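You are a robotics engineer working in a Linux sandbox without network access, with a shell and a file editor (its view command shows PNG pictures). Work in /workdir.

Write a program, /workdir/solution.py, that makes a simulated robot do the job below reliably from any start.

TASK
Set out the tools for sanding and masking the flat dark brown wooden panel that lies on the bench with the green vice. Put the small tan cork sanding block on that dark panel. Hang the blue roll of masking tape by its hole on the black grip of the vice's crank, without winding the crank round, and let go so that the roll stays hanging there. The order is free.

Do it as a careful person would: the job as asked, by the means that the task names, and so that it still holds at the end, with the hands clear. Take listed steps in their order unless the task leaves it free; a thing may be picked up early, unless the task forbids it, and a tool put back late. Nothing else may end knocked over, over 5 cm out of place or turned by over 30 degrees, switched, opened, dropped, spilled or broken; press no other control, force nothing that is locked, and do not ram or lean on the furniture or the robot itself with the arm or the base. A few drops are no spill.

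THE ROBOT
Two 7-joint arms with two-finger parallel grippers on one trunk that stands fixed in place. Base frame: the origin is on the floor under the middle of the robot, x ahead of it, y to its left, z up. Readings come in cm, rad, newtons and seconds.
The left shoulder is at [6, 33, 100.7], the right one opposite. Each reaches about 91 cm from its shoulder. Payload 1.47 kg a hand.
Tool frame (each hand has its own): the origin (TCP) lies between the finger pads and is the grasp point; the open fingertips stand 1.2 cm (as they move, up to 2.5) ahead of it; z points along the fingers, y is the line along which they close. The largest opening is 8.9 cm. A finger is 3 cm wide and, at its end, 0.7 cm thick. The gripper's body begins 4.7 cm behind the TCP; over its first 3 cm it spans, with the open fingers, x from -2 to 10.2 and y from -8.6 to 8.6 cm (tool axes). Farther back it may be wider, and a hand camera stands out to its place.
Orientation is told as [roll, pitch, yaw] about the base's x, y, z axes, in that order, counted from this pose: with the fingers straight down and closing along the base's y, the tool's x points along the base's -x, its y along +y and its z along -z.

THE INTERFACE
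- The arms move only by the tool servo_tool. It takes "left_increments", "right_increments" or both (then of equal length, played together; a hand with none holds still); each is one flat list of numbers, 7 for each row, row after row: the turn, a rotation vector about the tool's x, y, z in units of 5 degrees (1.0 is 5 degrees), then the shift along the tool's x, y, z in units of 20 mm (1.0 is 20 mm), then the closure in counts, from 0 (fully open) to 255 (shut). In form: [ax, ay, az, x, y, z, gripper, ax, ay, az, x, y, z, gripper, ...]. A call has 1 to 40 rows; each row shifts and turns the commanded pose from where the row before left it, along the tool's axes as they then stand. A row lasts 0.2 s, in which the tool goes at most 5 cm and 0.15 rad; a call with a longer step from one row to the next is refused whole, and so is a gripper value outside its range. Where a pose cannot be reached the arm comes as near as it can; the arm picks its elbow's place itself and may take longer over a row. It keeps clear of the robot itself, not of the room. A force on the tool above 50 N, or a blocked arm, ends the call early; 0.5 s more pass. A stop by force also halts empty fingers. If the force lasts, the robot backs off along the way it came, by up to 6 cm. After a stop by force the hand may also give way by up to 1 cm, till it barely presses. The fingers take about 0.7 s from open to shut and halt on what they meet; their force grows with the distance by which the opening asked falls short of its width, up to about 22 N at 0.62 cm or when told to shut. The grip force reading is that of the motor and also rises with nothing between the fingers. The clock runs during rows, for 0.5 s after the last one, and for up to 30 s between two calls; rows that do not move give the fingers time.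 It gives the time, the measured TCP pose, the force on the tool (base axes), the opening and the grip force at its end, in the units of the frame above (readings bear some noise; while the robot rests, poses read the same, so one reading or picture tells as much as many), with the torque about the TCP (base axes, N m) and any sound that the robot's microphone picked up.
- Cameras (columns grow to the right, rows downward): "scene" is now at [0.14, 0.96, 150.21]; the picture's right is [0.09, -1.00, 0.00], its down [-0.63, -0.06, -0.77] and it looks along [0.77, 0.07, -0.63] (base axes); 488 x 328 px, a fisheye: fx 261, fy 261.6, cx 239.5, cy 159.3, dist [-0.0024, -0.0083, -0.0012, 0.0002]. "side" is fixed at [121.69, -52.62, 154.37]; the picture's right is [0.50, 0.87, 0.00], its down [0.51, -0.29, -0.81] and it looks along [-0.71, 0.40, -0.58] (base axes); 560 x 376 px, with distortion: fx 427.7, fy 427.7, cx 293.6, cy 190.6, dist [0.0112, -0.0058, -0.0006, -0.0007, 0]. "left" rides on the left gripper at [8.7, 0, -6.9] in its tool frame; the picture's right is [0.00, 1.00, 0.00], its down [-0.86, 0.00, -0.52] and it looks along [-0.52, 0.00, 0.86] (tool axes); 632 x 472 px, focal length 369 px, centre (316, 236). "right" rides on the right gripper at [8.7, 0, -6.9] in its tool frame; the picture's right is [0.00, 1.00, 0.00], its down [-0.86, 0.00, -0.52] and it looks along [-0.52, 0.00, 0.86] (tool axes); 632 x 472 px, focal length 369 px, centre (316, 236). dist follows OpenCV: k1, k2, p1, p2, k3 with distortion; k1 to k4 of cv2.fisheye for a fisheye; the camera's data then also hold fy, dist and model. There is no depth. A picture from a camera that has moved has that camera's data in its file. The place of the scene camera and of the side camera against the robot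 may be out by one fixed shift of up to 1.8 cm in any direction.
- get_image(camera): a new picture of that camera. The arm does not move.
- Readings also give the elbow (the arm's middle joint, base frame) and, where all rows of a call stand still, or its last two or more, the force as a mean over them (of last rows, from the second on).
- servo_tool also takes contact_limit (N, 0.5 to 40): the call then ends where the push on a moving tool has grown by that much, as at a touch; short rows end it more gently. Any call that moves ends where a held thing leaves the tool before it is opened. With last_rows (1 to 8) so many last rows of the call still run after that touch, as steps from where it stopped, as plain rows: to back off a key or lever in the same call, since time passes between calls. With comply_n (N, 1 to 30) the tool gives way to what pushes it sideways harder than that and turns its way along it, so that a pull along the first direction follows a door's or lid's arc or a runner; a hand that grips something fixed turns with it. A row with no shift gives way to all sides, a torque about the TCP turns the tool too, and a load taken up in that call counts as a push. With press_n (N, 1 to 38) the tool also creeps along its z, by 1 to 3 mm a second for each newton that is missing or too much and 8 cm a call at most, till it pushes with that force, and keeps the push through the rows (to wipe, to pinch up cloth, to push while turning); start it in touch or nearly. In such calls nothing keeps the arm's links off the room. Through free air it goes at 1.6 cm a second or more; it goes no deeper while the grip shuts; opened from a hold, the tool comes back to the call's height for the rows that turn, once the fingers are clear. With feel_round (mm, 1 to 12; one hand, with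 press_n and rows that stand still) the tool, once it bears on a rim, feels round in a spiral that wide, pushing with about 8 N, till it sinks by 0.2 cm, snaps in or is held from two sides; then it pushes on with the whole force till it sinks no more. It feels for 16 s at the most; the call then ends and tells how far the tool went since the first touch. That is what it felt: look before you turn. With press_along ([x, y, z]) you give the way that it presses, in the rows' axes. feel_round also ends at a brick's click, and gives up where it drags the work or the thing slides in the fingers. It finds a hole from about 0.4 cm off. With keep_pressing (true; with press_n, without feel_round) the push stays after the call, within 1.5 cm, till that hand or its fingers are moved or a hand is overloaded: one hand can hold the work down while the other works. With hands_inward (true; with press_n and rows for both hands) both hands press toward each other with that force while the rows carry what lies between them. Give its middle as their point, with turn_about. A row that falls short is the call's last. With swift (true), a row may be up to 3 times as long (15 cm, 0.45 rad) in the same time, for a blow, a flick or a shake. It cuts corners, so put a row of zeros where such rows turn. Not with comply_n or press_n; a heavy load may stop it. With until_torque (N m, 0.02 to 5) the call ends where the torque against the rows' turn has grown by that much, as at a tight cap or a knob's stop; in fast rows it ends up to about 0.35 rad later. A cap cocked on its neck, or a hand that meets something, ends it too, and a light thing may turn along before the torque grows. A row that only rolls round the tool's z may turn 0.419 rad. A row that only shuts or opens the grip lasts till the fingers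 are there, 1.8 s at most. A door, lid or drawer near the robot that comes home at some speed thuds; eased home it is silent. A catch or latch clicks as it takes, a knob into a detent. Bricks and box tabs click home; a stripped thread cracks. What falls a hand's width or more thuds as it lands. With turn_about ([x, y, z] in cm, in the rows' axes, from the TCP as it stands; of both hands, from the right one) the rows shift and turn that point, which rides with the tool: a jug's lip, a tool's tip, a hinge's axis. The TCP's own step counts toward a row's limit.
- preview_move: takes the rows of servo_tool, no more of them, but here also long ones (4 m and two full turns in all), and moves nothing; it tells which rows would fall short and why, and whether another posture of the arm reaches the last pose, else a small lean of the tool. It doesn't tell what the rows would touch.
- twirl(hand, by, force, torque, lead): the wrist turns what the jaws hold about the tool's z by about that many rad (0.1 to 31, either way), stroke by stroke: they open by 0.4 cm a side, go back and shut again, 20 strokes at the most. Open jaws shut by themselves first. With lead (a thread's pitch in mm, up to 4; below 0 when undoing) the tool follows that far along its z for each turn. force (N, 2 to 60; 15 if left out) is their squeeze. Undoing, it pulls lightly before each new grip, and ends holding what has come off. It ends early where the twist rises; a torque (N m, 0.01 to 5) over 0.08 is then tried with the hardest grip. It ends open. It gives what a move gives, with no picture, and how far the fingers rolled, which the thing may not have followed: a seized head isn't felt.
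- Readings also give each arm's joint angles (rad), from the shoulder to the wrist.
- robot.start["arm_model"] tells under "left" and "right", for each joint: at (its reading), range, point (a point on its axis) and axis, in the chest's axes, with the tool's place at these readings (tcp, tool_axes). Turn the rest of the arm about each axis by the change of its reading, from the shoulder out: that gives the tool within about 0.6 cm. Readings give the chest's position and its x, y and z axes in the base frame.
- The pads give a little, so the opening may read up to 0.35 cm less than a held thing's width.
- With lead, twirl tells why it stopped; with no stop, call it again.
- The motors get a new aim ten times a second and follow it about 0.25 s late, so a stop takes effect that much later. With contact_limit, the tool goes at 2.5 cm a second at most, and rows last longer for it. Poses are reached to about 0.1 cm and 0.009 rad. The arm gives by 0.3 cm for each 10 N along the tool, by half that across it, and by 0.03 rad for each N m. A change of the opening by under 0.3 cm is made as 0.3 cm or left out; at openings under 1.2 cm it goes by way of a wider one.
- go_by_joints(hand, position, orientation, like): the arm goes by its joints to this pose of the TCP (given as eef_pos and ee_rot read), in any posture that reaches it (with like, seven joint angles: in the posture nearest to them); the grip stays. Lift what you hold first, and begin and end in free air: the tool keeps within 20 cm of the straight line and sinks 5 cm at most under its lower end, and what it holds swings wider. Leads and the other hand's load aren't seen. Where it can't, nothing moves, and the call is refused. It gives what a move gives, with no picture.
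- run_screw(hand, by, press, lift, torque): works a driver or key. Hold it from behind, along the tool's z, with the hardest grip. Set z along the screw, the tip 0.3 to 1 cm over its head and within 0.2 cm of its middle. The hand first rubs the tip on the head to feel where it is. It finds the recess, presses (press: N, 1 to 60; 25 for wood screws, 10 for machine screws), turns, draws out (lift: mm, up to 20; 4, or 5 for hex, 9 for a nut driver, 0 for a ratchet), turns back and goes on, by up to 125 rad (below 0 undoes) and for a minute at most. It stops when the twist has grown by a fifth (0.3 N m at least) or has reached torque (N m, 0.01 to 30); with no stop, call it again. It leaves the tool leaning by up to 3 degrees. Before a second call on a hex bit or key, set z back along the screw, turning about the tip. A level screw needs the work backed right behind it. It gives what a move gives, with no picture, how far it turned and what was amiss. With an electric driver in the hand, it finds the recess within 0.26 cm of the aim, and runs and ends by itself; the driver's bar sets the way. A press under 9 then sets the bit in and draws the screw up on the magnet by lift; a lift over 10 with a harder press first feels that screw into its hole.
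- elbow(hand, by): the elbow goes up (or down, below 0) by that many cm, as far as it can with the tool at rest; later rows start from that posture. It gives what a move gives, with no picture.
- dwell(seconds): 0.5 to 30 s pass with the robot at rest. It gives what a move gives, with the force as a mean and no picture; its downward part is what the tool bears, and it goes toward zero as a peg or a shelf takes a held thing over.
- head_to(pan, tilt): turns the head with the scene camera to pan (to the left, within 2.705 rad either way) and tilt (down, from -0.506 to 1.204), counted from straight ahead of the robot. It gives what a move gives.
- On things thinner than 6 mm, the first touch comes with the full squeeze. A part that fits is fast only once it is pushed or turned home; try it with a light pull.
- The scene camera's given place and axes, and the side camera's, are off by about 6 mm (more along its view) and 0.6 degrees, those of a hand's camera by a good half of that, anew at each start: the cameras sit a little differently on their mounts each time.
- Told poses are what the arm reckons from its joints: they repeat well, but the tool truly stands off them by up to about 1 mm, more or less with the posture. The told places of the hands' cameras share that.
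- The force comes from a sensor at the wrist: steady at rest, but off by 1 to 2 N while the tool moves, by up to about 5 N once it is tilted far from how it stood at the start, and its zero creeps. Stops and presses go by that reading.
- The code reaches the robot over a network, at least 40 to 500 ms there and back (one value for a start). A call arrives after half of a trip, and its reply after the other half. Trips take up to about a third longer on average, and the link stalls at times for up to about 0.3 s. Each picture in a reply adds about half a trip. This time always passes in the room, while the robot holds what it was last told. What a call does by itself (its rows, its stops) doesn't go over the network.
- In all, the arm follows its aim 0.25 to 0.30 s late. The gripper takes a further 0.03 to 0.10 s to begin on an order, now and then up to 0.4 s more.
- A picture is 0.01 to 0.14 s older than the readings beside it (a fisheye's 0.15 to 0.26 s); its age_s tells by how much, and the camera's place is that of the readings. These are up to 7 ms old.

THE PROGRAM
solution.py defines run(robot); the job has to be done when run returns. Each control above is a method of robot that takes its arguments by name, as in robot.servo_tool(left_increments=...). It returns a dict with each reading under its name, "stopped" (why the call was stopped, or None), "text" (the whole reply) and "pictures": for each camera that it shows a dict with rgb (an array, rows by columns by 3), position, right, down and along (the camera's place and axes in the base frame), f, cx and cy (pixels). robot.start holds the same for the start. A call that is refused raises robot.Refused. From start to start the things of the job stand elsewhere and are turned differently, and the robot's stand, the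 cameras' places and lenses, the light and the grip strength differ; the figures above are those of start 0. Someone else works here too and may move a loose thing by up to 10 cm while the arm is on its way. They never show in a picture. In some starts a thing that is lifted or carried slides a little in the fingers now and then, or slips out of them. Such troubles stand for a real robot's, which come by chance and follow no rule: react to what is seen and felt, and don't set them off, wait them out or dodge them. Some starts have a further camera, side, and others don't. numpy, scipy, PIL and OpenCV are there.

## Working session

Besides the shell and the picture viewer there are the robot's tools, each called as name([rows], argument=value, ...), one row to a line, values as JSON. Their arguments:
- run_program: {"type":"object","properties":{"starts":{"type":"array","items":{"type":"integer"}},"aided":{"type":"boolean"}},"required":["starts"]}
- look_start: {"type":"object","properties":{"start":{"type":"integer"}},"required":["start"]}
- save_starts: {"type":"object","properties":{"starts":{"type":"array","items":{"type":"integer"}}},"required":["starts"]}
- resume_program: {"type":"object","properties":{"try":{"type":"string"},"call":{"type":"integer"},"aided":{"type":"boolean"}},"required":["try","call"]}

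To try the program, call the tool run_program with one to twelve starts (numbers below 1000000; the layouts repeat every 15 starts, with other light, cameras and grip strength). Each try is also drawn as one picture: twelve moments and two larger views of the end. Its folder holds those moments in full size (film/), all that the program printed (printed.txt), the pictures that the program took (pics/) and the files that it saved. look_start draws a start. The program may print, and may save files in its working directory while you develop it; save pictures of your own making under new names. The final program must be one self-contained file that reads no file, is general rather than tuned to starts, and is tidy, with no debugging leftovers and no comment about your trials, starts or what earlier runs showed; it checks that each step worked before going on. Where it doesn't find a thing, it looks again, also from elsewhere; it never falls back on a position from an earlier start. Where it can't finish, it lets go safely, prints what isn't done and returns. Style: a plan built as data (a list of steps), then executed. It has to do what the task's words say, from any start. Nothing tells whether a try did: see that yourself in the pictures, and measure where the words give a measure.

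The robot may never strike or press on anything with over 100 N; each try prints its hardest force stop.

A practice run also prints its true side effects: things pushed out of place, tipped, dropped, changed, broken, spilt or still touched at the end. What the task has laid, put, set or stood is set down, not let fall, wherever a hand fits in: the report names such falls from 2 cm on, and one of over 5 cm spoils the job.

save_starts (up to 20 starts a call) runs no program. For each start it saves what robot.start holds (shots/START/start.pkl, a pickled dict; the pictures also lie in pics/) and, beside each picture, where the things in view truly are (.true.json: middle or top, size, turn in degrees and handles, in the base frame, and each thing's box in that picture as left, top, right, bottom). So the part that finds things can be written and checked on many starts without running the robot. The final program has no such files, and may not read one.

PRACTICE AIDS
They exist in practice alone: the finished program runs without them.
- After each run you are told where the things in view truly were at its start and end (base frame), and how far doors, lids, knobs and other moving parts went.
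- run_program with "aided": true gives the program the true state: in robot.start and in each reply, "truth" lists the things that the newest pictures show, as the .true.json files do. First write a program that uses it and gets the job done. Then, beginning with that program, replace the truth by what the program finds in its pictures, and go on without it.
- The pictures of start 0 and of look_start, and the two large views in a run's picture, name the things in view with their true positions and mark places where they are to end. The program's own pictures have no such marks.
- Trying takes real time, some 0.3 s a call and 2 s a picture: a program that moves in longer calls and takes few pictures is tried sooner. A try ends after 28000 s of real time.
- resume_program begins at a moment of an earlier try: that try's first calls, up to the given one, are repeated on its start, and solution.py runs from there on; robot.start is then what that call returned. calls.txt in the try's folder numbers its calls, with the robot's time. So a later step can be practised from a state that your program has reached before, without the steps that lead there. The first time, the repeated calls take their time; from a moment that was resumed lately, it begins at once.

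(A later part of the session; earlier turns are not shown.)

run_program(starts=[1014,1015,1016,1017,1018,1019,1020,1021], aided=false)

```text
start 1014: the program ran to its end; ended at 107 s after 65 calls; force stops 0; side effects: none; picture: runs/030_start1014/film.png
truly, at the start (base frame, cm): cork sanding block middle [82.7, -7.0, 89.7], turned 106.0 degrees; walnut top panel middle [82.5, -28.0, 88.9], turned -90.0 degrees; masking tape middle [65.7, 6.5, 89.2], turned 142.0 degrees; bench vice crank middle [44.9, 20.0, 97.3], turned to 0.0 degrees (shut 0.0, open 2400.0); bench vice jaw middle [52.8, 20.0, 95.4], slid to 0.0 (shut 0.0, open 6.0); wooden dowel middle [58.0, -23.3, 88.7], turned -90.0 degrees; parts bin middle [62.0, -24.0, 91.6], turned -90.0 degrees; wooden dowel middle [61.5, -24.4, 88.7], turned -90.0 degrees; wooden dowel middle [65.0, -24.6, 88.7], turned -90.0 degrees; brass spike middle [58.0, -34.4, 89.5], turned -90.0 degrees; brass spike middle [61.5, -34.5, 89.5], turned -90.0 degrees; parts bin middle [62.0, -34.5, 91.6], turned -90.0 degrees; rubber foot middle [58.0, -45.0, 88.8], turned -90.0 degrees
truly, at the end (base frame, cm): cork sanding block middle [82.4, -27.9, 91.5], turned 89.0 degrees; walnut top panel middle [82.5, -28.0, 88.9], turned -90.0 degrees; masking tape middle [42.7, 20.0, 97.3], turned 90.0 degrees; bench vice crank middle [44.9, 20.0, 97.3], turned to 0.0 degrees (shut 0.0, open 2400.0)
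truly, parts that move: bench vice crank turns from 0 (shut) to 2400 (open) degrees: 0 at the start, 0 to 0 on the way, 0 at the end; bench vice jaw slides from 0 (shut) to 60 (open) mm: 0 at the start, 0 to 0 on the way, 0 at the end
Done: get ready and find the vice
Done: put the cork block on the dark panel
Done: hang the roll of tape on the crank's grip
Done: take the hands clear

start 1015: the program ran to its end; ended at 103 s after 67 calls; force stops 0; side effects: none; picture: runs/030_start1015/film.png
truly, at the start (base frame, cm): cork sanding block middle [93.1, -12.4, 89.7], turned 98.0 degrees; walnut top panel middle [77.1, -33.6, 88.9], turned 99.0 degrees; masking tape middle [68.8, -9.4, 89.2], turned -133.0 degrees; bench vice crank middle [44.9, 15.0, 97.3], turned to 0.0 degrees (shut 0.0, open 2400.0); bench vice jaw middle [52.8, 15.0, 95.4], slid to 0.0 (shut 0.0, open 6.0); wooden dowel middle [53.5, -23.7, 88.7], turned -90.0 degrees; parts bin middle [57.5, -24.4, 91.6], turned -90.0 degrees; wooden dowel middle [57.0, -24.8, 88.7], turned -90.0 degrees; brass spike middle [53.5, -34.8, 89.5], turned -90.0 degrees; wooden dowel middle [60.5, -25.0, 88.7], turned -90.0 degrees; parts bin middle [57.5, -34.9, 91.6], turned -90.0 degrees; brass spike middle [57.0, -34.9, 89.5], turned -90.0 degrees; brass spike middle [60.5, -34.7, 89.5], turned -90.0 degrees
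truly, at the end (base frame, cm): cork sanding block middle [77.2, -33.9, 91.5], turned 23.0 degrees; walnut top panel middle [77.1, -33.6, 88.9], turned 99.0 degrees; masking tape middle [42.4, 15.0, 97.2], turned -89.0 degrees; rubber foot middle [53.5, -45.4, 88.8], turned -90.0 degrees; first woofer screw middle [68.3, -69.4, 104.3], slid to 0.0 (shut 0.0, open 1.4); parts bin middle [57.5, -45.4, 91.6], turned -90.0 degrees; rubber foot middle [57.0, -46.0, 88.8], turned -90.0 degrees
truly, parts that move: bench vice crank turns from 0 (shut) to 2400 (open) degrees: 0 at the start, 0 to 0 on the way, 0 at the end; bench vice jaw slides from 0 (shut) to 60 (open) mm: 0 at the start, 0 to 0 on the way, 0 at the end; first woofer screw slides from 0 (shut) to 14 (open) mm: 0 at the start, 0 to 0 on the way, 0 at the end; fourth woofer screw slides from 0 (shut) to 14 (open) mm: 0 at the start, 0 to 0 on the way, 0 at the end
Done: get ready and find the vice
Done: put the cork block on the dark panel
Done: hang the roll of tape on the crank's grip
Done: take the hands clear

start 1016: the program ran to its end; ended at 114 s after 64 calls; force stops 0; side effects: none; picture: runs/030_start1016/film.png
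truly, at the start (base frame, cm): cork sanding block middle [82.1, -0.5, 89.7], turned -70.0 degrees; walnut top panel middle [84.7, -20.2, 88.9], turned -89.0 degrees; masking tape middle [65.3, -2.9, 89.2], turned 115.0 degrees; bench vice crank middle [49.9, 20.0, 97.3], turned to 0.0 degrees (shut 0.0, open 2400.0); bench vice jaw middle [57.8, 20.0, 95.4], slid to 0.0 (shut 0.0, open 6.0); wooden dowel middle [58.5, -18.5, 88.7], turned -90.0 degrees; parts bin middle [62.5, -19.2, 91.6], turned -90.0 degrees; wooden dowel middle [62.0, -19.6, 88.7], turned -90.0 degrees; brass spike middle [58.5, -29.6, 89.5], turned -90.0 degrees; wooden dowel middle [65.5, -19.8, 88.7], turned -90.0 degrees; parts bin middle [62.5, -29.7, 91.6], turned -90.0 degrees; brass spike middle [62.0, -29.7, 89.5], turned -90.0 degrees
truly, at the end (base frame, cm): cork sanding block middle [84.2, -20.2, 91.5], turned -91.0 degrees; walnut top panel middle [84.7, -20.2, 88.9], turned -89.0 degrees; masking tape middle [47.6, 20.0, 97.3], turned 89.0 degrees
truly, parts that move: bench vice crank turns from 0 (shut) to 2400 (open) degrees: 0 at the start, 0 to 0 on the way, 0 at the end; bench vice jaw slides from 0 (shut) to 60 (open) mm: 0 at the start, 0 to 0 on the way, 0 at the end
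Done: get ready and find the vice
Done: put the cork block on the dark panel
Done: hang the roll of tape on the crank's grip
Done: take the hands clear

start 1017: the program ran to its end; ended at 127 s after 75 calls; force stops 0; side effects: none; picture: runs/030_start1017/film.png
truly, at the start (base frame, cm): cork sanding block middle [74.7, 4.2, 89.7], turned 97.0 degrees; walnut top panel middle [77.0, -19.1, 88.9], turned -105.0 degrees; masking tape middle [56.1, 6.7, 89.2], turned -95.0 degrees; bench vice crank middle [44.9, 20.0, 97.3], turned to 0.0 degrees (shut 0.0, open 2400.0); wooden dowel middle [53.5, -16.2, 88.7], turned -90.0 degrees; bench vice jaw middle [52.8, 20.0, 95.4], slid to 0.0 (shut 0.0, open 6.0); parts bin middle [57.5, -16.9, 91.6], turned -90.0 degrees; wooden dowel middle [57.0, -17.3, 88.7], turned -90.0 degrees; brass spike middle [53.5, -27.3, 89.5], turned -90.0 degrees; wooden dowel middle [60.5, -17.5, 88.7], turned -90.0 degrees; parts bin middle [57.5, -27.4, 91.6], turned -90.0 degrees; brass spike middle [57.0, -27.4, 89.5], turned -90.0 degrees; brass spike middle [60.5, -27.2, 89.5], turned -90.0 degrees; rubber foot middle [53.5, -37.9, 88.8], turned -90.0 degrees; parts bin middle [57.5, -37.9, 91.6], turned -90.0 degrees; rubber foot middle [57.0, -38.5, 88.8], turned -90.0 degrees
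truly, at the end (base frame, cm): cork sanding block middle [77.0, -19.1, 91.5], turned 135.0 degrees; walnut top panel middle [77.0, -19.1, 88.9], turned -105.0 degrees; masking tape middle [42.6, 20.0, 97.2], turned -90.0 degrees; rubber foot middle [53.5, -37.9, 88.8], turned -90.0 degrees; bench vice crank middle [44.9, 20.0, 97.3], turned to 0.0 degrees (shut 0.0, open 2400.0)
truly, parts that move: bench vice crank turns from 0 (shut) to 2400 (open) degrees: 0 at the start, 0 to 0 on the way, 0 at the end; bench vice jaw slides from 0 (shut) to 60 (open) mm: 0 at the start, 0 to 0 on the way, 0 at the end
While trying to put the cork block on the dark panel: the block has moved
Done: get ready and find the vice
Done: put the cork block on the dark panel
Done: hang the roll of tape on the crank's grip
Done: take the hands clear

start 1018: the program ran to its end; ended at 173 s after 116 calls; force stops 0; side effects: none; picture: runs/030_start1018/film.png
truly, at the start (base frame, cm): cork sanding block middle [90.0, -7.4, 89.7], turned -86.0 degrees; walnut top panel middle [84.3, -30.4, 88.9], turned 74.0 degrees; masking tape middle [67.0, -1.1, 89.2], turned 4.0 degrees; bench vice crank middle [49.9, 15.0, 97.3], turned to 0.0 degrees (shut 0.0, open 2400.0); wooden dowel middle [58.5, -20.0, 88.7], turned -90.0 degrees; bench vice jaw middle [57.8, 15.0, 95.4], slid to 0.0 (shut 0.0, open 6.0); brass spike middle [58.5, -31.1, 89.5], turned -90.0 degrees; wooden dowel middle [62.0, -21.1, 88.7], turned -90.0 degrees; parts bin middle [62.5, -20.7, 91.6], turned -90.0 degrees; brass spike middle [62.0, -31.2, 89.5], turned -90.0 degrees; parts bin middle [62.5, -31.2, 91.6], turned -90.0 degrees; wooden dowel middle [65.5, -21.3, 88.7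], turned -90.0 degrees; brass spike middle [65.5, -31.0, 89.5], turned -90.0 degrees; rubber foot middle [58.5, -41.7, 88.8], turned -90.0 degrees; parts bin middle [62.5, -41.7, 91.6], turned -90.0 degrees; rubber foot middle [62.0, -42.3, 88.8], turned -90.0 degrees
truly, at the end (base frame, cm): cork sanding block middle [83.3, -30.9, 91.5], turned -91.0 degrees; walnut top panel middle [84.3, -30.4, 88.9], turned 74.0 degrees; masking tape middle [47.5, 15.0, 97.2], turned -92.0 degrees
truly, parts that move: bench vice crank turns from 0 (shut) to 2400 (open) degrees: 0 at the start, 0 to 0 on the way, 0 at the end; bench vice jaw slides from 0 (shut) to 60 (open) mm: 0 at the start, 0 to 0 on the way, 0 at the end; first woofer screw slides from 0 (shut) to 14 (open) mm: 0 at the start, 0 to 0 on the way, 0 at the end; fourth woofer screw slides from 0 (shut) to 14 (open) mm: 0 at the start, 0 to 0 on the way, 0 at the end
While trying to put the cork block on the dark panel: stopped in row 7 (right hand): the held thing left the tool; the commanded pose is now the measured one
While trying to put the cork block on the dark panel: stopped in row 2 (right hand): the held thing left the tool; the commanded pose is now the measured one
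While trying to put the cork block on the dark panel: the block has moved
Done: get ready and find the vice
Done: put the cork block on the dark panel
Done: hang the roll of tape on the crank's grip
Done: take the hands clear

start 1019: the program ran to its end; ended at 107 s after 67 calls; force stops 0; side effects: none; picture: runs/030_start1019/film.png
truly, at the start (base frame, cm): cork sanding block middle [53.3, -65.6, 89.7], turned -35.0 degrees; walnut top panel middle [33.8, -84.7, 88.9], turned -153.0 degrees; masking tape middle [44.2, -47.9, 89.2], turned 69.0 degrees; bench vice crank middle [49.4, -21.1, 97.3], turned to 0.0 degrees (shut 0.0, open 2400.0); bench vice jaw middle [55.0, -26.7, 95.4], slid to 0.0 (shut 0.0, open 6.0); parts bin middle [25.2, -63.2, 91.6], turned -135.0 degrees; wooden dowel middle [22.9, -59.9, 88.7], turned -135.0 degrees; wooden dowel middle [26.9, -65.7, 88.7], turned -135.0 degrees; wooden dowel middle [24.6, -63.1, 88.7], turned -135.0 degrees; wax tin middle [71.5, -58.6, 89.6], turned 45.0 degrees; parts bin middle [17.7, -70.6, 91.6], turned -135.0 degrees; brass spike middle [20.0, -72.6, 89.5], turned -135.0 degrees; glue pot middle [68.7, -75.6, 89.6], turned 45.0 degrees; brass spike middle [17.4, -70.3, 89.5], turned -135.0 degrees; brass spike middle [15.0, -67.7, 89.5], turned -135.0 degrees
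truly, at the end (base frame, cm): cork sanding block middle [33.6, -84.7, 91.5], turned -152.0 degrees; walnut top panel middle [33.8, -84.7, 88.9], turned -153.0 degrees; masking tape middle [47.8, -19.5, 97.3], turned 45.0 degrees; parts bin middle [25.2, -63.2, 91.6], turned -135.0 degrees; wooden dowel middle [22.9, -59.9, 88.7], turned -135.0 degrees; wooden dowel middle [24.6, -63.1, 88.7], turned -135.0 degrees; wooden dowel middle [26.9, -65.7, 88.7], turned -135.0 degrees; bench vice jaw middle [55.0, -26.7, 95.4], slid to 0.0 (shut 0.0, open 6.0)
truly, parts that move: bench vice crank turns from 0 (shut) to 2400 (open) degrees: 0 at the start, 0 to 0 on the way, 0 at the end; bench vice jaw slides from 0 (shut) to 60 (open) mm: 0 at the start, 0 to 0 on the way, 0 at the end; first woofer screw slides from 0 (shut) to 14 (open) mm: 0 at the start, 0 to 0 on the way, 0 at the end
Done: get ready and find the vice
Done: put the cork block on the dark panel
Done: hang the roll of tape on the crank's grip
Done: take the hands clear

start 1020: the program ran to its end; ended at 129 s after 65 calls; force stops 0; side effects: none; picture: runs/030_start1020/film.png
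truly, at the start (base frame, cm): cork sanding block middle [56.5, -15.2, 89.7], turned 141.0 degrees; walnut top panel middle [78.0, -39.1, 88.9], turned -90.0 degrees; masking tape middle [70.0, 0.6, 89.2], turned -54.0 degrees; bench vice crank middle [44.9, 15.0, 97.3], turned to 0.0 degrees (shut 0.0, open 2400.0); bench vice jaw middle [52.8, 15.0, 95.4], slid to 0.0 (shut 0.0, open 6.0); wooden dowel middle [53.5, -34.4, 88.7], turned -90.0 degrees; parts bin middle [57.5, -35.1, 91.6], turned -90.0 degrees; wooden dowel middle [57.0, -35.5, 88.7], turned -90.0 degrees; wooden dowel middle [60.5, -35.7, 88.7], turned -90.0 degrees; brass spike middle [53.5, -45.5, 89.5], turned -90.0 degrees; brass spike middle [57.0, -45.6, 89.5], turned -90.0 degrees; parts bin middle [57.5, -45.6, 91.6], turned -90.0 degrees
truly, at the end (base frame, cm): cork sanding block middle [77.8, -39.2, 91.5], turned 91.0 degrees; walnut top panel middle [78.0, -39.1, 88.9], turned -90.0 degrees; masking tape middle [42.4, 15.0, 97.3], turned -90.0 degrees; rubber foot middle [53.5, -56.1, 88.8], turned -90.0 degrees; brass spike middle [53.5, -45.5, 89.5], turned -90.0 degrees; parts bin middle [57.5, -56.1, 91.6], turned -90.0 degrees; parts bin middle [57.5, -45.6, 91.6], turned -90.0 degrees; brass spike middle [57.0, -45.6, 89.5], turned -90.0 degrees; rubber foot middle [57.0, -56.7, 88.8], turned -90.0 degrees
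truly, parts that move: bench vice crank turns from 0 (shut) to 2400 (open) degrees: 0 at the start, 0 to 0 on the way, 0 at the end; bench vice jaw slides from 0 (shut) to 60 (open) mm: 0 at the start, 0 to 0 on the way, 0 at the end
Done: get ready and find the vice
Done: put the cork block on the dark panel
Done: hang the roll of tape on the crank's grip
Done: take the hands clear

start 1021: the program ran to its end; ended at 206 s after 113 calls; force stops 0; side effects: none; picture: runs/030_start1021/film.png
truly, at the start (base frame, cm): cork sanding block middle [79.8, -7.1, 89.7], turned -121.0 degrees; walnut top panel middle [77.4, -30.4, 88.9], turned 76.0 degrees; masking tape middle [59.7, -7.9, 89.2], turned 103.0 degrees; bench vice crank middle [44.9, 20.0, 97.3], turned to 0.0 degrees (shut 0.0, open 2400.0); bench vice jaw middle [52.8, 20.0, 95.4], slid to 0.0 (shut 0.0, open 6.0); wooden dowel middle [53.5, -26.6, 88.7], turned -90.0 degrees; parts bin middle [57.5, -27.3, 91.6], turned -90.0 degrees; wooden dowel middle [57.0, -27.7, 88.7], turned -90.0 degrees; brass spike middle [53.5, -37.7, 89.5], turned -90.0 degrees; wooden dowel middle [60.5, -27.9, 88.7], turned -90.0 degrees; parts bin middle [57.5, -37.8, 91.6], turned -90.0 degrees; brass spike middle [57.0, -37.8, 89.5], turned -90.0 degrees
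truly, at the end (base frame, cm): cork sanding block middle [76.9, -30.2, 91.5], turned -105.0 degrees; walnut top panel middle [77.4, -30.4, 88.9], turned 76.0 degrees; masking tape middle [42.6, 20.0, 97.2], turned 90.0 degrees; rubber foot middle [53.5, -48.3, 88.8], turned -90.0 degrees; parts bin middle [57.5, -48.3, 91.6], turned -90.0 degrees; rubber foot middle [57.0, -48.9, 88.8], turned -90.0 degrees; brass spike middle [53.5, -37.7, 89.5], turned -90.0 degrees; bench vice crank middle [44.9, 20.0, 97.3], turned to 0.0 degrees (shut 0.0, open 2400.0)
truly, parts that move: bench vice crank turns from 0 (shut) to 2400 (open) degrees: 0 at the start, 0 to 0 on the way, 0 at the end; bench vice jaw slides from 0 (shut) to 60 (open) mm: 0 at the start, 0 to 0 on the way, 0 at the end
While trying to put the cork block on the dark panel: the block has moved
While trying to put the cork block on the dark panel: the block slid down in the fingers
While trying to put the cork block on the dark panel: stopped in row 7 (right hand): the held thing left the tool; the commanded pose is now the measured one
Done: get ready and find the vice
Done: put the cork block on the dark panel
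Done: hang the roll of tape on the crank's grip
Done: take the hands clear
```

```bash
cd /workdir && md5sum solution.py final_candidate.py && wc -l solution.py && ls runs | tail -12
```

```text
7f8f37695b752bb8c9b546277cc8e7ba  solution.py
7f8f37695b752bb8c9b546277cc8e7ba  final_candidate.py
1228 solution.py
029_start254
029_start259
029_start261
029_start265
030_start1014
030_start1015
030_start1016
030_start1017
030_start1018
030_start1019
030_start1020
030_start1021
```

run_program(starts=[1022,1023,1024,1025,1026,1027,1028])

```text
start 1022: the program ran to its end; ended at 96 s after 65 calls; force stops 0; side effects: none; picture: runs/031_start1022/film.png
truly, at the start (base frame, cm): cork sanding block middle [87.4, -14.3, 89.7], turned -67.0 degrees; walnut top panel middle [80.2, -37.7, 88.9], turned 87.0 degrees; masking tape middle [65.8, -13.9, 89.2], turned 20.0 degrees; bench vice crank middle [49.9, 10.0, 97.3], turned to 0.0 degrees (shut 0.0, open 2400.0); bench vice jaw middle [57.8, 10.0, 95.4], slid to 0.0 (shut 0.0, open 6.0); wooden dowel middle [58.5, -38.6, 88.7], turned -90.0 degrees
truly, at the end (base frame, cm): cork sanding block middle [79.9, -37.6, 91.5], turned -138.0 degrees; walnut top panel middle [80.2, -37.7, 88.9], turned 87.0 degrees; masking tape middle [47.6, 10.0, 97.3], turned 91.0 degrees; brass spike middle [58.5, -49.7, 89.5], turned -90.0 degrees
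truly, parts that move: bench vice crank turns from 0 (shut) to 2400 (open) degrees: 0 at the start, 0 to 0 on the way, 0 at the end; bench vice jaw slides from 0 (shut) to 60 (open) mm: 0 at the start, 0 to 0 on the way, 0 at the end
Done: get ready and find the vice
Done: put the cork block on the dark panel
Done: hang the roll of tape on the crank's grip
Done: take the hands clear

start 1023: the program ran to its end; ended at 108 s after 65 calls; force stops 0; side effects: none; picture: runs/031_start1023/film.png
truly, at the start (base frame, cm): cork sanding block middle [84.7, -14.6, 89.7], turned -124.0 degrees; walnut top panel middle [86.4, -44.7, 88.9], turned 93.0 degrees; masking tape middle [68.2, 2.0, 89.2], turned 87.0 degrees; bench vice crank middle [49.9, 15.0, 97.3], turned to 0.0 degrees (shut 0.0, open 2400.0); bench vice jaw middle [57.8, 15.0, 95.4], slid to 0.0 (shut 0.0, open 6.0); wooden dowel middle [58.5, -31.2, 88.7], turned -90.0 degrees; parts bin middle [62.5, -31.9, 91.6], turned -90.0 degrees; wooden dowel middle [62.0, -32.3, 88.7], turned -90.0 degrees; wooden dowel middle [65.5, -32.5, 88.7], turned -90.0 degrees
truly, at the end (base frame, cm): cork sanding block middle [85.7, -44.6, 91.5], turned -87.0 degrees; walnut top panel middle [86.4, -44.7, 88.9], turned 93.0 degrees; masking tape middle [47.6, 15.0, 97.3], turned 91.0 degrees; rubber foot middle [58.5, -52.9, 88.8], turned -90.0 degrees
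truly, parts that move: bench vice crank turns from 0 (shut) to 2400 (open) degrees: 0 at the start, 0 to 0 on the way, 0 at the end; bench vice jaw slides from 0 (shut) to 60 (open) mm: 0 at the start, 0 to 0 on the way, 0 at the end; first woofer screw slides from 0 (shut) to 14 (open) mm: 0 at the start, 0 to 0 on the way, 0 at the end; fourth woofer screw slides from 0 (shut) to 14 (open) mm: 0 at the start, 0 to 0 on the way, 0 at the end
Done: get ready and find the vice
Done: put the cork block on the dark panel
Done: hang the roll of tape on the crank's grip
Done: take the hands clear

start 1024: the program ran to its end; ended at 104 s after 67 calls; force stops 0; side effects: none; picture: runs/031_start1024/film.png
truly, at the start (base frame, cm): cork sanding block middle [65.8, -61.2, 89.7], turned 4.0 degrees; walnut top panel middle [32.5, -84.7, 88.9], turned -124.0 degrees; masking tape middle [52.2, -44.3, 89.2], turned -55.0 degrees; wooden dowel middle [27.7, -55.1, 88.7], turned -135.0 degrees; parts bin middle [30.0, -58.4, 91.6], turned -135.0 degrees; bench vice crank middle [49.4, -21.1, 97.3], turned to 0.0 degrees (shut 0.0, open 2400.0); wooden dowel middle [29.4, -58.3, 88.7], turned -135.0 degrees; wooden dowel middle [31.7, -60.9, 88.7], turned -135.0 degrees; bench vice jaw middle [55.0, -26.7, 95.4], slid to 0.0 (shut 0.0, open 6.0); parts bin middle [22.6, -65.8, 91.6], turned -135.0 degrees; brass spike middle [22.2, -65.5, 89.5], turned -135.0 degrees; brass spike middle [24.8, -67.8, 89.5], turned -135.0 degrees; parts bin middle [15.1, -73.3, 91.6], turned -135.0 degrees; rubber foot middle [12.3, -70.4, 88.8], turned -135.0 degrees; rubber foot middle [17.8, -74.9, 88.8], turned -135.0 degrees
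truly, at the end (base frame, cm): cork sanding block middle [32.5, -84.6, 91.5], turned 12.0 degrees; walnut top panel middle [32.5, -84.7, 88.9], turned -124.0 degrees; masking tape middle [47.7, -19.4, 97.2], turned 47.0 degrees; parts bin middle [30.0, -58.4, 91.6], turned -135.0 degrees; wooden dowel middle [27.7, -55.1, 88.7], turned -135.0 degrees; wooden dowel middle [29.4, -58.3, 88.7], turned -135.0 degrees; wooden dowel middle [31.7, -60.9, 88.7], turned -135.0 degrees; parts bin middle [22.6, -65.8, 91.6], turned -135.0 degrees; brass spike middle [24.8, -67.8, 89.5], turned -135.0 degrees; brass spike middle [22.2, -65.5, 89.5], turned -135.0 degrees; brass spike middle [19.8, -62.9, 89.5], turned -135.0 degrees
truly, parts that move: bench vice crank turns from 0 (shut) to 2400 (open) degrees: 0 at the start, 0 to 0 on the way, 0 at the end; bench vice jaw slides from 0 (shut) to 60 (open) mm: 0 at the start, 0 to 0 on the way, 0 at the end; first woofer screw slides from 0 (shut) to 14 (open) mm: 0 at the start, 0 to 0 on the way, 0 at the end; fourth woofer screw slides from 0 (shut) to 14 (open) mm: 0 at the start, 0 to 0 on the way, 0 at the end
Done: get ready and find the vice
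Done: put the cork block on the dark panel
Done: hang the roll of tape on the crank's grip
Done: take the hands clear

start 1025: the program ran to its end; ended at 104 s after 60 calls; force stops 0; side effects: none; picture: runs/031_start1025/film.png
truly, at the start (base frame, cm): cork sanding block middle [82.1, 2.7, 89.7], turned 79.0 degrees; walnut top panel middle [78.7, -16.8, 88.9], turned 96.0 degrees; masking tape middle [59.2, -3.6, 89.2], turned 62.0 degrees; bench vice crank middle [44.9, 20.0, 97.3], turned to 0.0 degrees (shut 0.0, open 2400.0); wooden dowel middle [53.5, -17.5, 88.7], turned -90.0 degrees; parts bin middle [57.5, -18.2, 91.6], turned -90.0 degrees; bench vice jaw middle [52.8, 20.0, 95.4], slid to 0.0 (shut 0.0, open 6.0); wooden dowel middle [57.0, -18.6, 88.7], turned -90.0 degrees; brass spike middle [53.5, -28.6, 89.5], turned -90.0 degrees; wooden dowel middle [60.5, -18.8, 88.7], turned -90.0 degrees; parts bin middle [57.5, -28.7, 91.6], turned -90.0 degrees; brass spike middle [57.0, -28.7, 89.5], turned -90.0 degrees; rubber foot middle [53.5, -39.2, 88.8], turned -90.0 degrees; parts bin middle [57.5, -39.2, 91.6], turned -90.0 degrees; rubber foot middle [57.0, -39.8, 88.8], turned -90.0 degrees
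truly, at the end (base frame, cm): cork sanding block middle [78.8, -16.7, 91.5], turned 36.0 degrees; walnut top panel middle [78.7, -16.8, 88.9], turned 96.0 degrees; masking tape middle [42.8, 20.0, 97.2], turned 91.0 degrees; first woofer screw middle [68.3, -64.4, 104.3], slid to 0.0 (shut 0.0, open 1.4); rubber foot middle [53.5, -39.2, 88.8], turned -90.0 degrees; bench vice crank middle [44.9, 20.0, 97.3], turned to 0.0 degrees (shut 0.0, open 2400.0)
truly, parts that move: bench vice crank turns from 0 (shut) to 2400 (open) degrees: 0 at the start, 0 to 0 on the way, 0 at the end; bench vice jaw slides from 0 (shut) to 60 (open) mm: 0 at the start, 0 to 0 on the way, 0 at the end; first woofer screw slides from 0 (shut) to 14 (open) mm: 0 at the start, 0 to 0 on the way, 0 at the end
Done: get ready and find the vice
Done: put the cork block on the dark panel
Done: hang the roll of tape on the crank's grip
Done: take the hands clear

start 1026: the program ran to its end; ended at 124 s after 76 calls; force stops 0; side effects: none; picture: runs/031_start1026/film.png
truly, at the start (base frame, cm): cork sanding block middle [76.1, 4.3, 89.7], turned -60.0 degrees; walnut top panel middle [80.8, -17.9, 88.9], turned 95.0 degrees; masking tape middle [60.5, -3.4, 89.2], turned 138.0 degrees; bench vice crank middle [44.9, 15.0, 97.3], turned to 0.0 degrees (shut 0.0, open 2400.0); bench vice jaw middle [52.8, 15.0, 95.4], slid to 0.0 (shut 0.0, open 6.0); wooden dowel middle [53.5, -18.5, 88.7], turned -90.0 degrees; parts bin middle [57.5, -19.2, 91.6], turned -90.0 degrees; wooden dowel middle [57.0, -19.6, 88.7], turned -90.0 degrees; brass spike middle [53.5, -29.6, 89.5], turned -90.0 degrees; wooden dowel middle [60.5, -19.8, 88.7], turned -90.0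 degrees; parts bin middle [57.5, -29.7, 91.6], turned -90.0 degrees; brass spike middle [57.0, -29.7, 89.5], turned -90.0 degrees; rubber foot middle [53.5, -40.2, 88.8], turned -90.0 degrees; parts bin middle [57.5, -40.2, 91.6], turned -90.0 degrees; rubber foot middle [57.0, -40.8, 88.8], turned -90.0 degrees
truly, at the end (base frame, cm): cork sanding block middle [80.5, -17.8, 91.5], turned -87.0 degrees; walnut top panel middle [80.8, -17.9, 88.9], turned 95.0 degrees; masking tape middle [42.7, 14.9, 97.2], turned 89.0 degrees; first woofer screw middle [68.3, -69.4, 104.3], slid to 0.0 (shut 0.0, open 1.4); rubber foot middle [53.5, -40.2, 88.8], turned -90.0 degrees; parts bin middle [57.5, -40.2, 91.6], turned -90.0 degrees
truly, parts that move: bench vice crank turns from 0 (shut) to 2400 (open) degrees: 0 at the start, 0 to 0 on the way, 0 at the end; bench vice jaw slides from 0 (shut) to 60 (open) mm: 0 at the start, 0 to 0 on the way, 0 at the end; first woofer screw slides from 0 (shut) to 14 (open) mm: 0 at the start, 0 to 0 on the way, 0 at the end
While trying to put the cork block on the dark panel: the block has moved
Done: get ready and find the vice
Done: put the cork block on the dark panel
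Done: hang the roll of tape on the crank's grip
Done: take the hands clear

start 1027: the program ran to its end; ended at 228 s after 122 calls; force stops 1, the hardest at 54 N; side effects: masking tape on the floor; picture: runs/031_start1027/film.png
truly, at the start (base frame, cm): cork sanding block middle [74.5, -4.4, 89.7], turned -86.0 degrees; walnut top panel middle [77.9, -48.7, 88.9], turned 77.0 degrees; masking tape middle [54.2, -11.2, 89.2], turned 93.0 degrees; bench vice crank middle [44.9, 15.0, 97.3], turned to 0.0 degrees (shut 0.0, open 2400.0); bench vice jaw middle [52.8, 15.0, 95.4], slid to 0.0 (shut 0.0, open 6.0); wooden dowel middle [53.5, -31.3, 88.7], turned -90.0 degrees; parts bin middle [57.5, -32.0, 91.6], turned -90.0 degrees; wooden dowel middle [57.0, -32.4, 88.7], turned -90.0 degrees; brass spike middle [53.5, -42.4, 89.5], turned -90.0 degrees; wooden dowel middle [60.5, -32.6, 88.7], turned -90.0 degrees; parts bin middle [57.5, -42.5, 91.6], turned -90.0 degrees; brass spike middle [57.0, -42.5, 89.5], turned -90.0 degrees; brass spike middle [60.5, -42.3, 89.5], turned -90.0 degrees; rubber foot middle [53.5, -53.0, 88.8], turned -90.0 degrees; parts bin middle [57.5, -53.0, 91.6], turned -90.0 degrees; rubber foot middle [57.0, -53.6, 88.8], turned -90.0 degrees
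truly, at the end (base frame, cm): cork sanding block middle [77.9, -48.9, 91.5], turned -103.0 degrees; walnut top panel middle [77.9, -48.7, 88.9], turned 77.0 degrees; masking tape middle [40.6, 31.2, 1.2], turned -93.0 degrees; rubber foot middle [53.5, -53.0, 88.8], turned -90.0 degrees; first woofer screw middle [68.3, -69.4, 104.3], slid to 0.0 (shut 0.0, open 1.4); parts bin middle [57.5, -53.0, 91.6], turned -90.0 degrees; brass spike middle [53.5, -42.4, 89.5], turned -90.0 degrees; rubber foot middle [57.0, -53.6, 88.8], turned -90.0 degrees; parts bin middle [57.5, -42.5, 91.6], turned -90.0 degrees; brass spike middle [57.0, -42.5, 89.5], turned -90.0 degrees
truly, parts that move: bench vice crank turns from 0 (shut) to 2400 (open) degrees: 0 at the start, 0 to 0 on the way, -0 at the end; bench vice jaw slides from 0 (shut) to 60 (open) mm: 0 at the start, 0 to 0 on the way, -0 at the end; first woofer screw slides from 0 (shut) to 14 (open) mm: 0 at the start, 0 to 0 on the way, 0 at the end; fourth woofer screw slides from 0 (shut) to 14 (open) mm: 0 at the start, 0 to 0 on the way, 0 at the end; second woofer screw slides from 0 (shut) to 14 (open) mm: 0 at the start, 0 to 0 on the way, 0 at the end
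While trying to put the cork block on the dark panel: the block has moved
While trying to put the cork block on the dark panel: the block slid down in the fingers
While trying to put the cork block on the dark panel: the block slid down in the fingers
While trying to hang the roll of tape on the crank's grip: stopped in row 11 (right hand): the force on the tool passed its limit at 54 N (the readings are from after the stop); the commanded pose is now the measured one
While trying to hang the roll of tape on the crank's grip: the roll is nowhere to be seen
Done: get ready and find the vice
Done: put the cork block on the dark panel
NOT DONE: hang the roll of tape on the crank's grip
Done: take the hands clear

start 1028: the program ran to its end; ended at 130 s after 84 calls; force stops 0; side effects: none; picture: runs/031_start1028/film.png
truly, at the start (base frame, cm): cork sanding block middle [81.1, -23.8, 89.7], turned 94.0 degrees; walnut top panel middle [80.1, -47.0, 88.9], turned 93.0 degrees; masking tape middle [58.6, -14.6, 89.2], turned -41.0 degrees; bench vice crank middle [44.9, 10.0, 97.3], turned to 0.0 degrees (shut 0.0, open 2400.0); bench vice jaw middle [52.8, 10.0, 95.4], slid to 0.0 (shut 0.0, open 6.0); wooden dowel middle [53.5, -29.4, 88.7], turned -90.0 degrees; parts bin middle [57.5, -30.1, 91.6], turned -90.0 degrees; wooden dowel middle [57.0, -30.5, 88.7], turned -90.0 degrees; brass spike middle [53.5, -40.5, 89.5], turned -90.0 degrees; wooden dowel middle [60.5, -30.7, 88.7], turned -90.0 degrees; parts bin middle [57.5, -40.6, 91.6], turned -90.0 degrees; brass spike middle [57.0, -40.6, 89.5], turned -90.0 degrees; brass spike middle [60.5, -40.4, 89.5], turned -90.0 degrees
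truly, at the end (base frame, cm): cork sanding block middle [80.1, -46.8, 91.5], turned 92.0 degrees; walnut top panel middle [80.1, -47.0, 88.9], turned 93.0 degrees; masking tape middle [42.5, 10.0, 97.2], turned -91.0 degrees; rubber foot middle [53.5, -51.1, 88.8], turned -90.0 degrees; parts bin middle [57.5, -51.1, 91.6], turned -90.0 degrees; brass spike middle [53.5, -40.5, 89.5], turned -90.0 degrees; rubber foot middle [57.0, -51.7, 88.8], turned -90.0 degrees; parts bin middle [57.5, -40.6, 91.6], turned -90.0 degrees
truly, parts that move: bench vice crank turns from 0 (shut) to 2400 (open) degrees: 0 at the start, 0 to 0 on the way, 0 at the end; bench vice jaw slides from 0 (shut) to 60 (open) mm: 0 at the start, 0 to 0 on the way, 0 at the end; first woofer screw slides from 0 (shut) to 14 (open) mm: 0 at the start, 0 to 0 on the way, 0 at the end; fourth woofer screw slides from 0 (shut) to 14 (open) mm: 0 at the start, 0 to 0 on the way, 0 at the end; second woofer screw slides from 0 (shut) to 14 (open) mm: 0 at the start, 0 to 0 on the way, 0 at the end
While trying to put the cork block on the dark panel: stopped in row 8 (right hand): the held thing left the tool; the commanded pose is now the measured one
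Done: get ready and find the vice
Done: put the cork block on the dark panel
Done: hang the roll of tape on the crank's grip
Done: take the hands clear
```

View /workdir/runs/031_start1027/film.png

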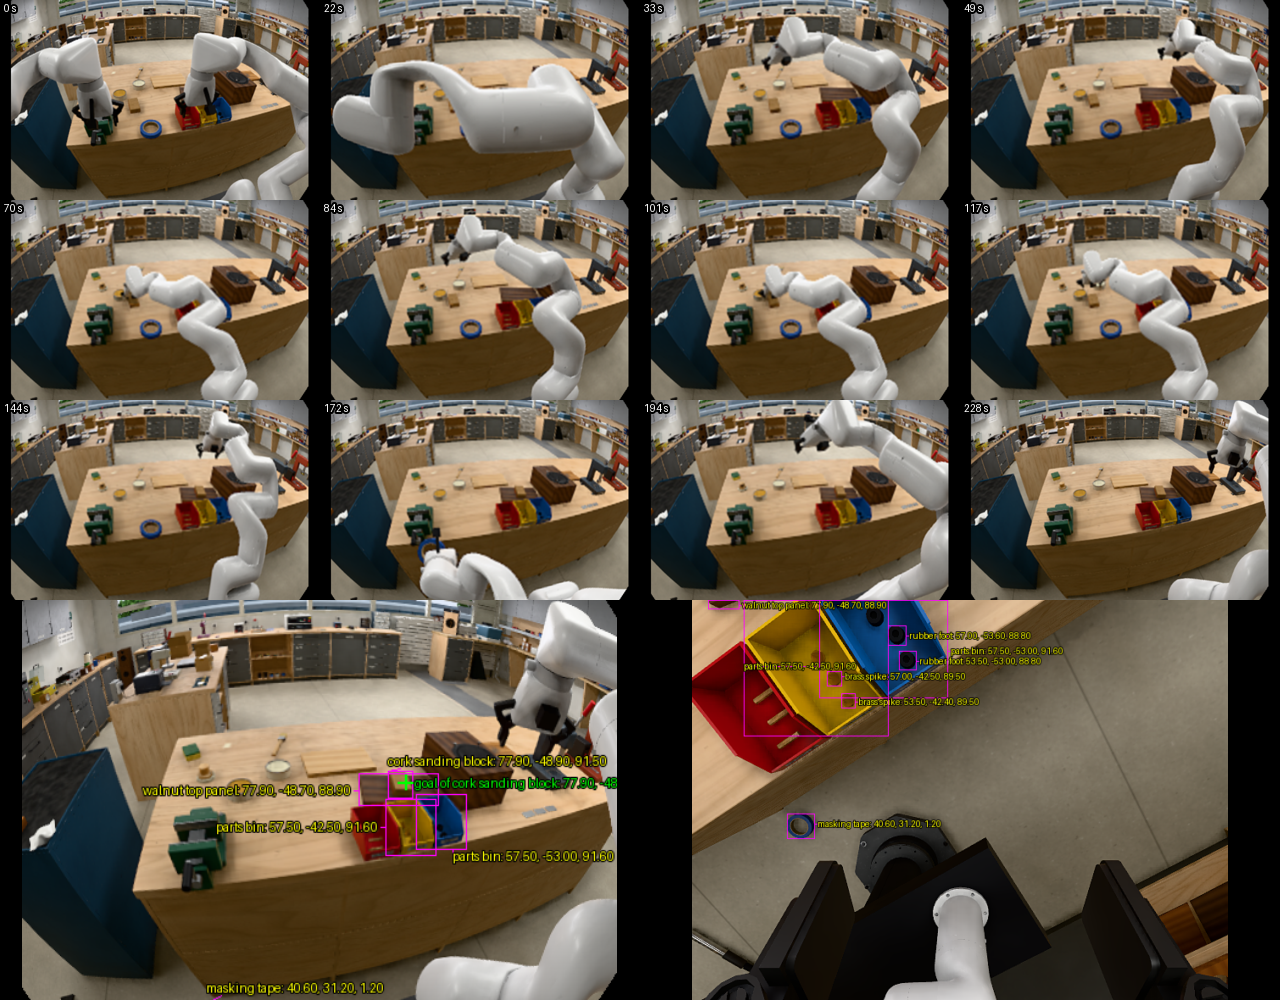

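```bash
cd /workdir && ls runs/031_start1027 runs/031_start1027/pics runs/031_start1027/film && cut -c1-220 runs/031_start1027/calls.txt
```

```text
runs/031_start1027:
calls.txt
film
film.png
pics
printed.txt
solution.py

runs/031_start1027/film:
00_0s.png
01_22s.png
02_33s.png
03_49s.png
04_70s.png
05_84s.png
06_101s.png
07_117s.png
08_144s.png
09_172s.png
10_194s.png
11_228s.png

runs/031_start1027/pics:
000_left.json
000_left.png
000_right.json
000_right.png
000_scene.json
000_scene.png
000_side.json
000_side.png
006_right.json
006_right.png
009_right.json
009_right.png
011_right.json
011_right.png
015_right.json
015_right.png
018_right.json
018_right.png
020_right.json
020_right.png
022_right.json
022_right.png
027_right.json
027_right.png
029_right.json
029_right.png
035_right.json
035_right.png
037_right.json
037_right.png
041_right.json
041_right.png
043_right.json
043_right.png
049_right.json
049_right.png
057_right.json
057_right.png
059_right.json
059_right.png
063_right.json
063_right.png
066_right.json
066_right.png
072_right.json
072_right.png
080_right.json
080_right.png
082_right.json
082_right.png
086_right.json
086_right.png
088_right.json
088_right.png
094_right.json
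094_right.png
097_right.json
097_right.png
104_right.json
104_right.png
106_right.json
106_right.png
110_right.json
110_right.png
112_right.json
112_right.png
118_right.json
118_right.png
128_right.json
128_right.png
130_right.json
130_right.png
133_right.json
133_right.png
135_right.json
135_right.png
137_right.json
137_right.png
140_right.json
140_right.png
142_right.json
142_right.png
144_right.json
144_right.png
147_right.json
147_right.png
149_right.json
149_right.png
1 2.0 s servo_tool
2 4.1 s servo_tool
3 8.1 s go_by_joints
4 12.1 s go_by_joints
5 12.4 s get_image
6 15.4 s go_by_joints
7 15.8 s get_image
8 19.3 s go_by_joints
9 19.7 s get_image
10 22.0 s servo_tool
11 24.8 s go_by_joints
12 25.1 s get_image
13 28.1 s go_by_joints
14 28.4 s get_image
15 30.5 s go_by_joints
16 30.9 s get_image
17 33.1 s go_by_joints
18 33.5 s get_image
19 36.2 s servo_tool
20 39.4 s servo_tool
21 39.7 s get_image
22 41.7 s servo_tool
23 42.1 s get_image
24 44.4 s servo_tool
25 47.3 s servo_tool
26 49.5 s go_by_joints
27 49.8 s get_image
28 51.9 s go_by_joints
29 52.3 s get_image
30 54.3 s servo_tool
31 57.2 s servo_tool
32 57.6 s get_image
33 59.5 s servo_tool
34 59.9 s get_image
35 61.5 s servo_tool
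36 63.8 s servo_tool
37 65.9 s servo_tool
38 68.2 s servo_tool
39 68.6 s get_image
40 70.4 s servo_tool
41 72.1 s servo_tool
42 74.0 s servo_tool
43 76.9 s servo_tool
44 78.9 s go_by_joints
45 79.2 s get_image
46 81.3 s go_by_joints
47 81.7 s get_image
48 83.6 s servo_tool
49 86.9 s servo_tool
50 87.3 s get_image
51 89.2 s servo_tool
52 89.7 s get_image
53 91.2 s servo_tool
54 93.5 s servo_tool
55 95.6 s servo_tool
56 97.5 s servo_tool
57 97.9 s get_image
58 99.6 s servo_tool
59 100.9 s servo_tool
60 102.9 s servo_tool
61 105.9 s servo_tool
62 108.6 s go_by_joints
63 109.0 s get_image
64 111.1 s go_by_joints
65 111.5 s get_image
66 113.5 s servo_tool
67 116.7 s servo_tool
68 117.1 s get_image
69 119.0 s servo_tool
70 119.3 s get_image
71 121.0 s servo_tool
72 123.4 s servo_tool
73 125.4 s servo_tool
74 128.0 s servo_tool
75 128.3 s get_image
76 134.1 s servo_tool
77 134.4 s get_image
78 136.1 s servo_tool
79 139.3 s servo_tool
80 140.6 s servo_tool
81 144.4 s servo_tool
82 146.3 s go_by_joints
83 146.6 s get_image
84 149.7 s go_by_joints
85 150.1 s get_image
86 153.1 s servo_tool
87 156.3 s servo_tool
88 156.6 s get_image
89 158.6 s servo_tool
90 158.9 s get_image
91 160.5 s servo_tool
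92 162.9 s servo_tool
93 164.4 s servo_tool
94 166.1 s servo_tool
95 166.5 s get_image
96 171.5 s servo_tool
97 173.9 s elbow
98 177.0 s servo_tool
99 178.1 s servo_tool
100 182.2 s servo_tool
101 185.8 s go_by_joints
102 187.9 s servo_tool
103 188.3 s get_image
104 191.3 s go_by_joints
105 191.7 s get_image
106 193.9 s go_by_joints
107 194.2 s get_image
108 196.1 s go_by_joints
109 196.5 s get_image
110 202.1 s go_by_joints
111 202.4 s get_image
112 210.8 s go_by_joints
113 211.1 s get_image
114 216.0 s go_by_joints
115 216.4 s get_image
116 218.7 s go_by_joints
117 219.0 s get_image
118 222.0 s go_by_joints
119 222.3 s get_image
120 224.6 s go_by_joints
121 224.9 s get_image
122 228.0 s go_by_joints
```

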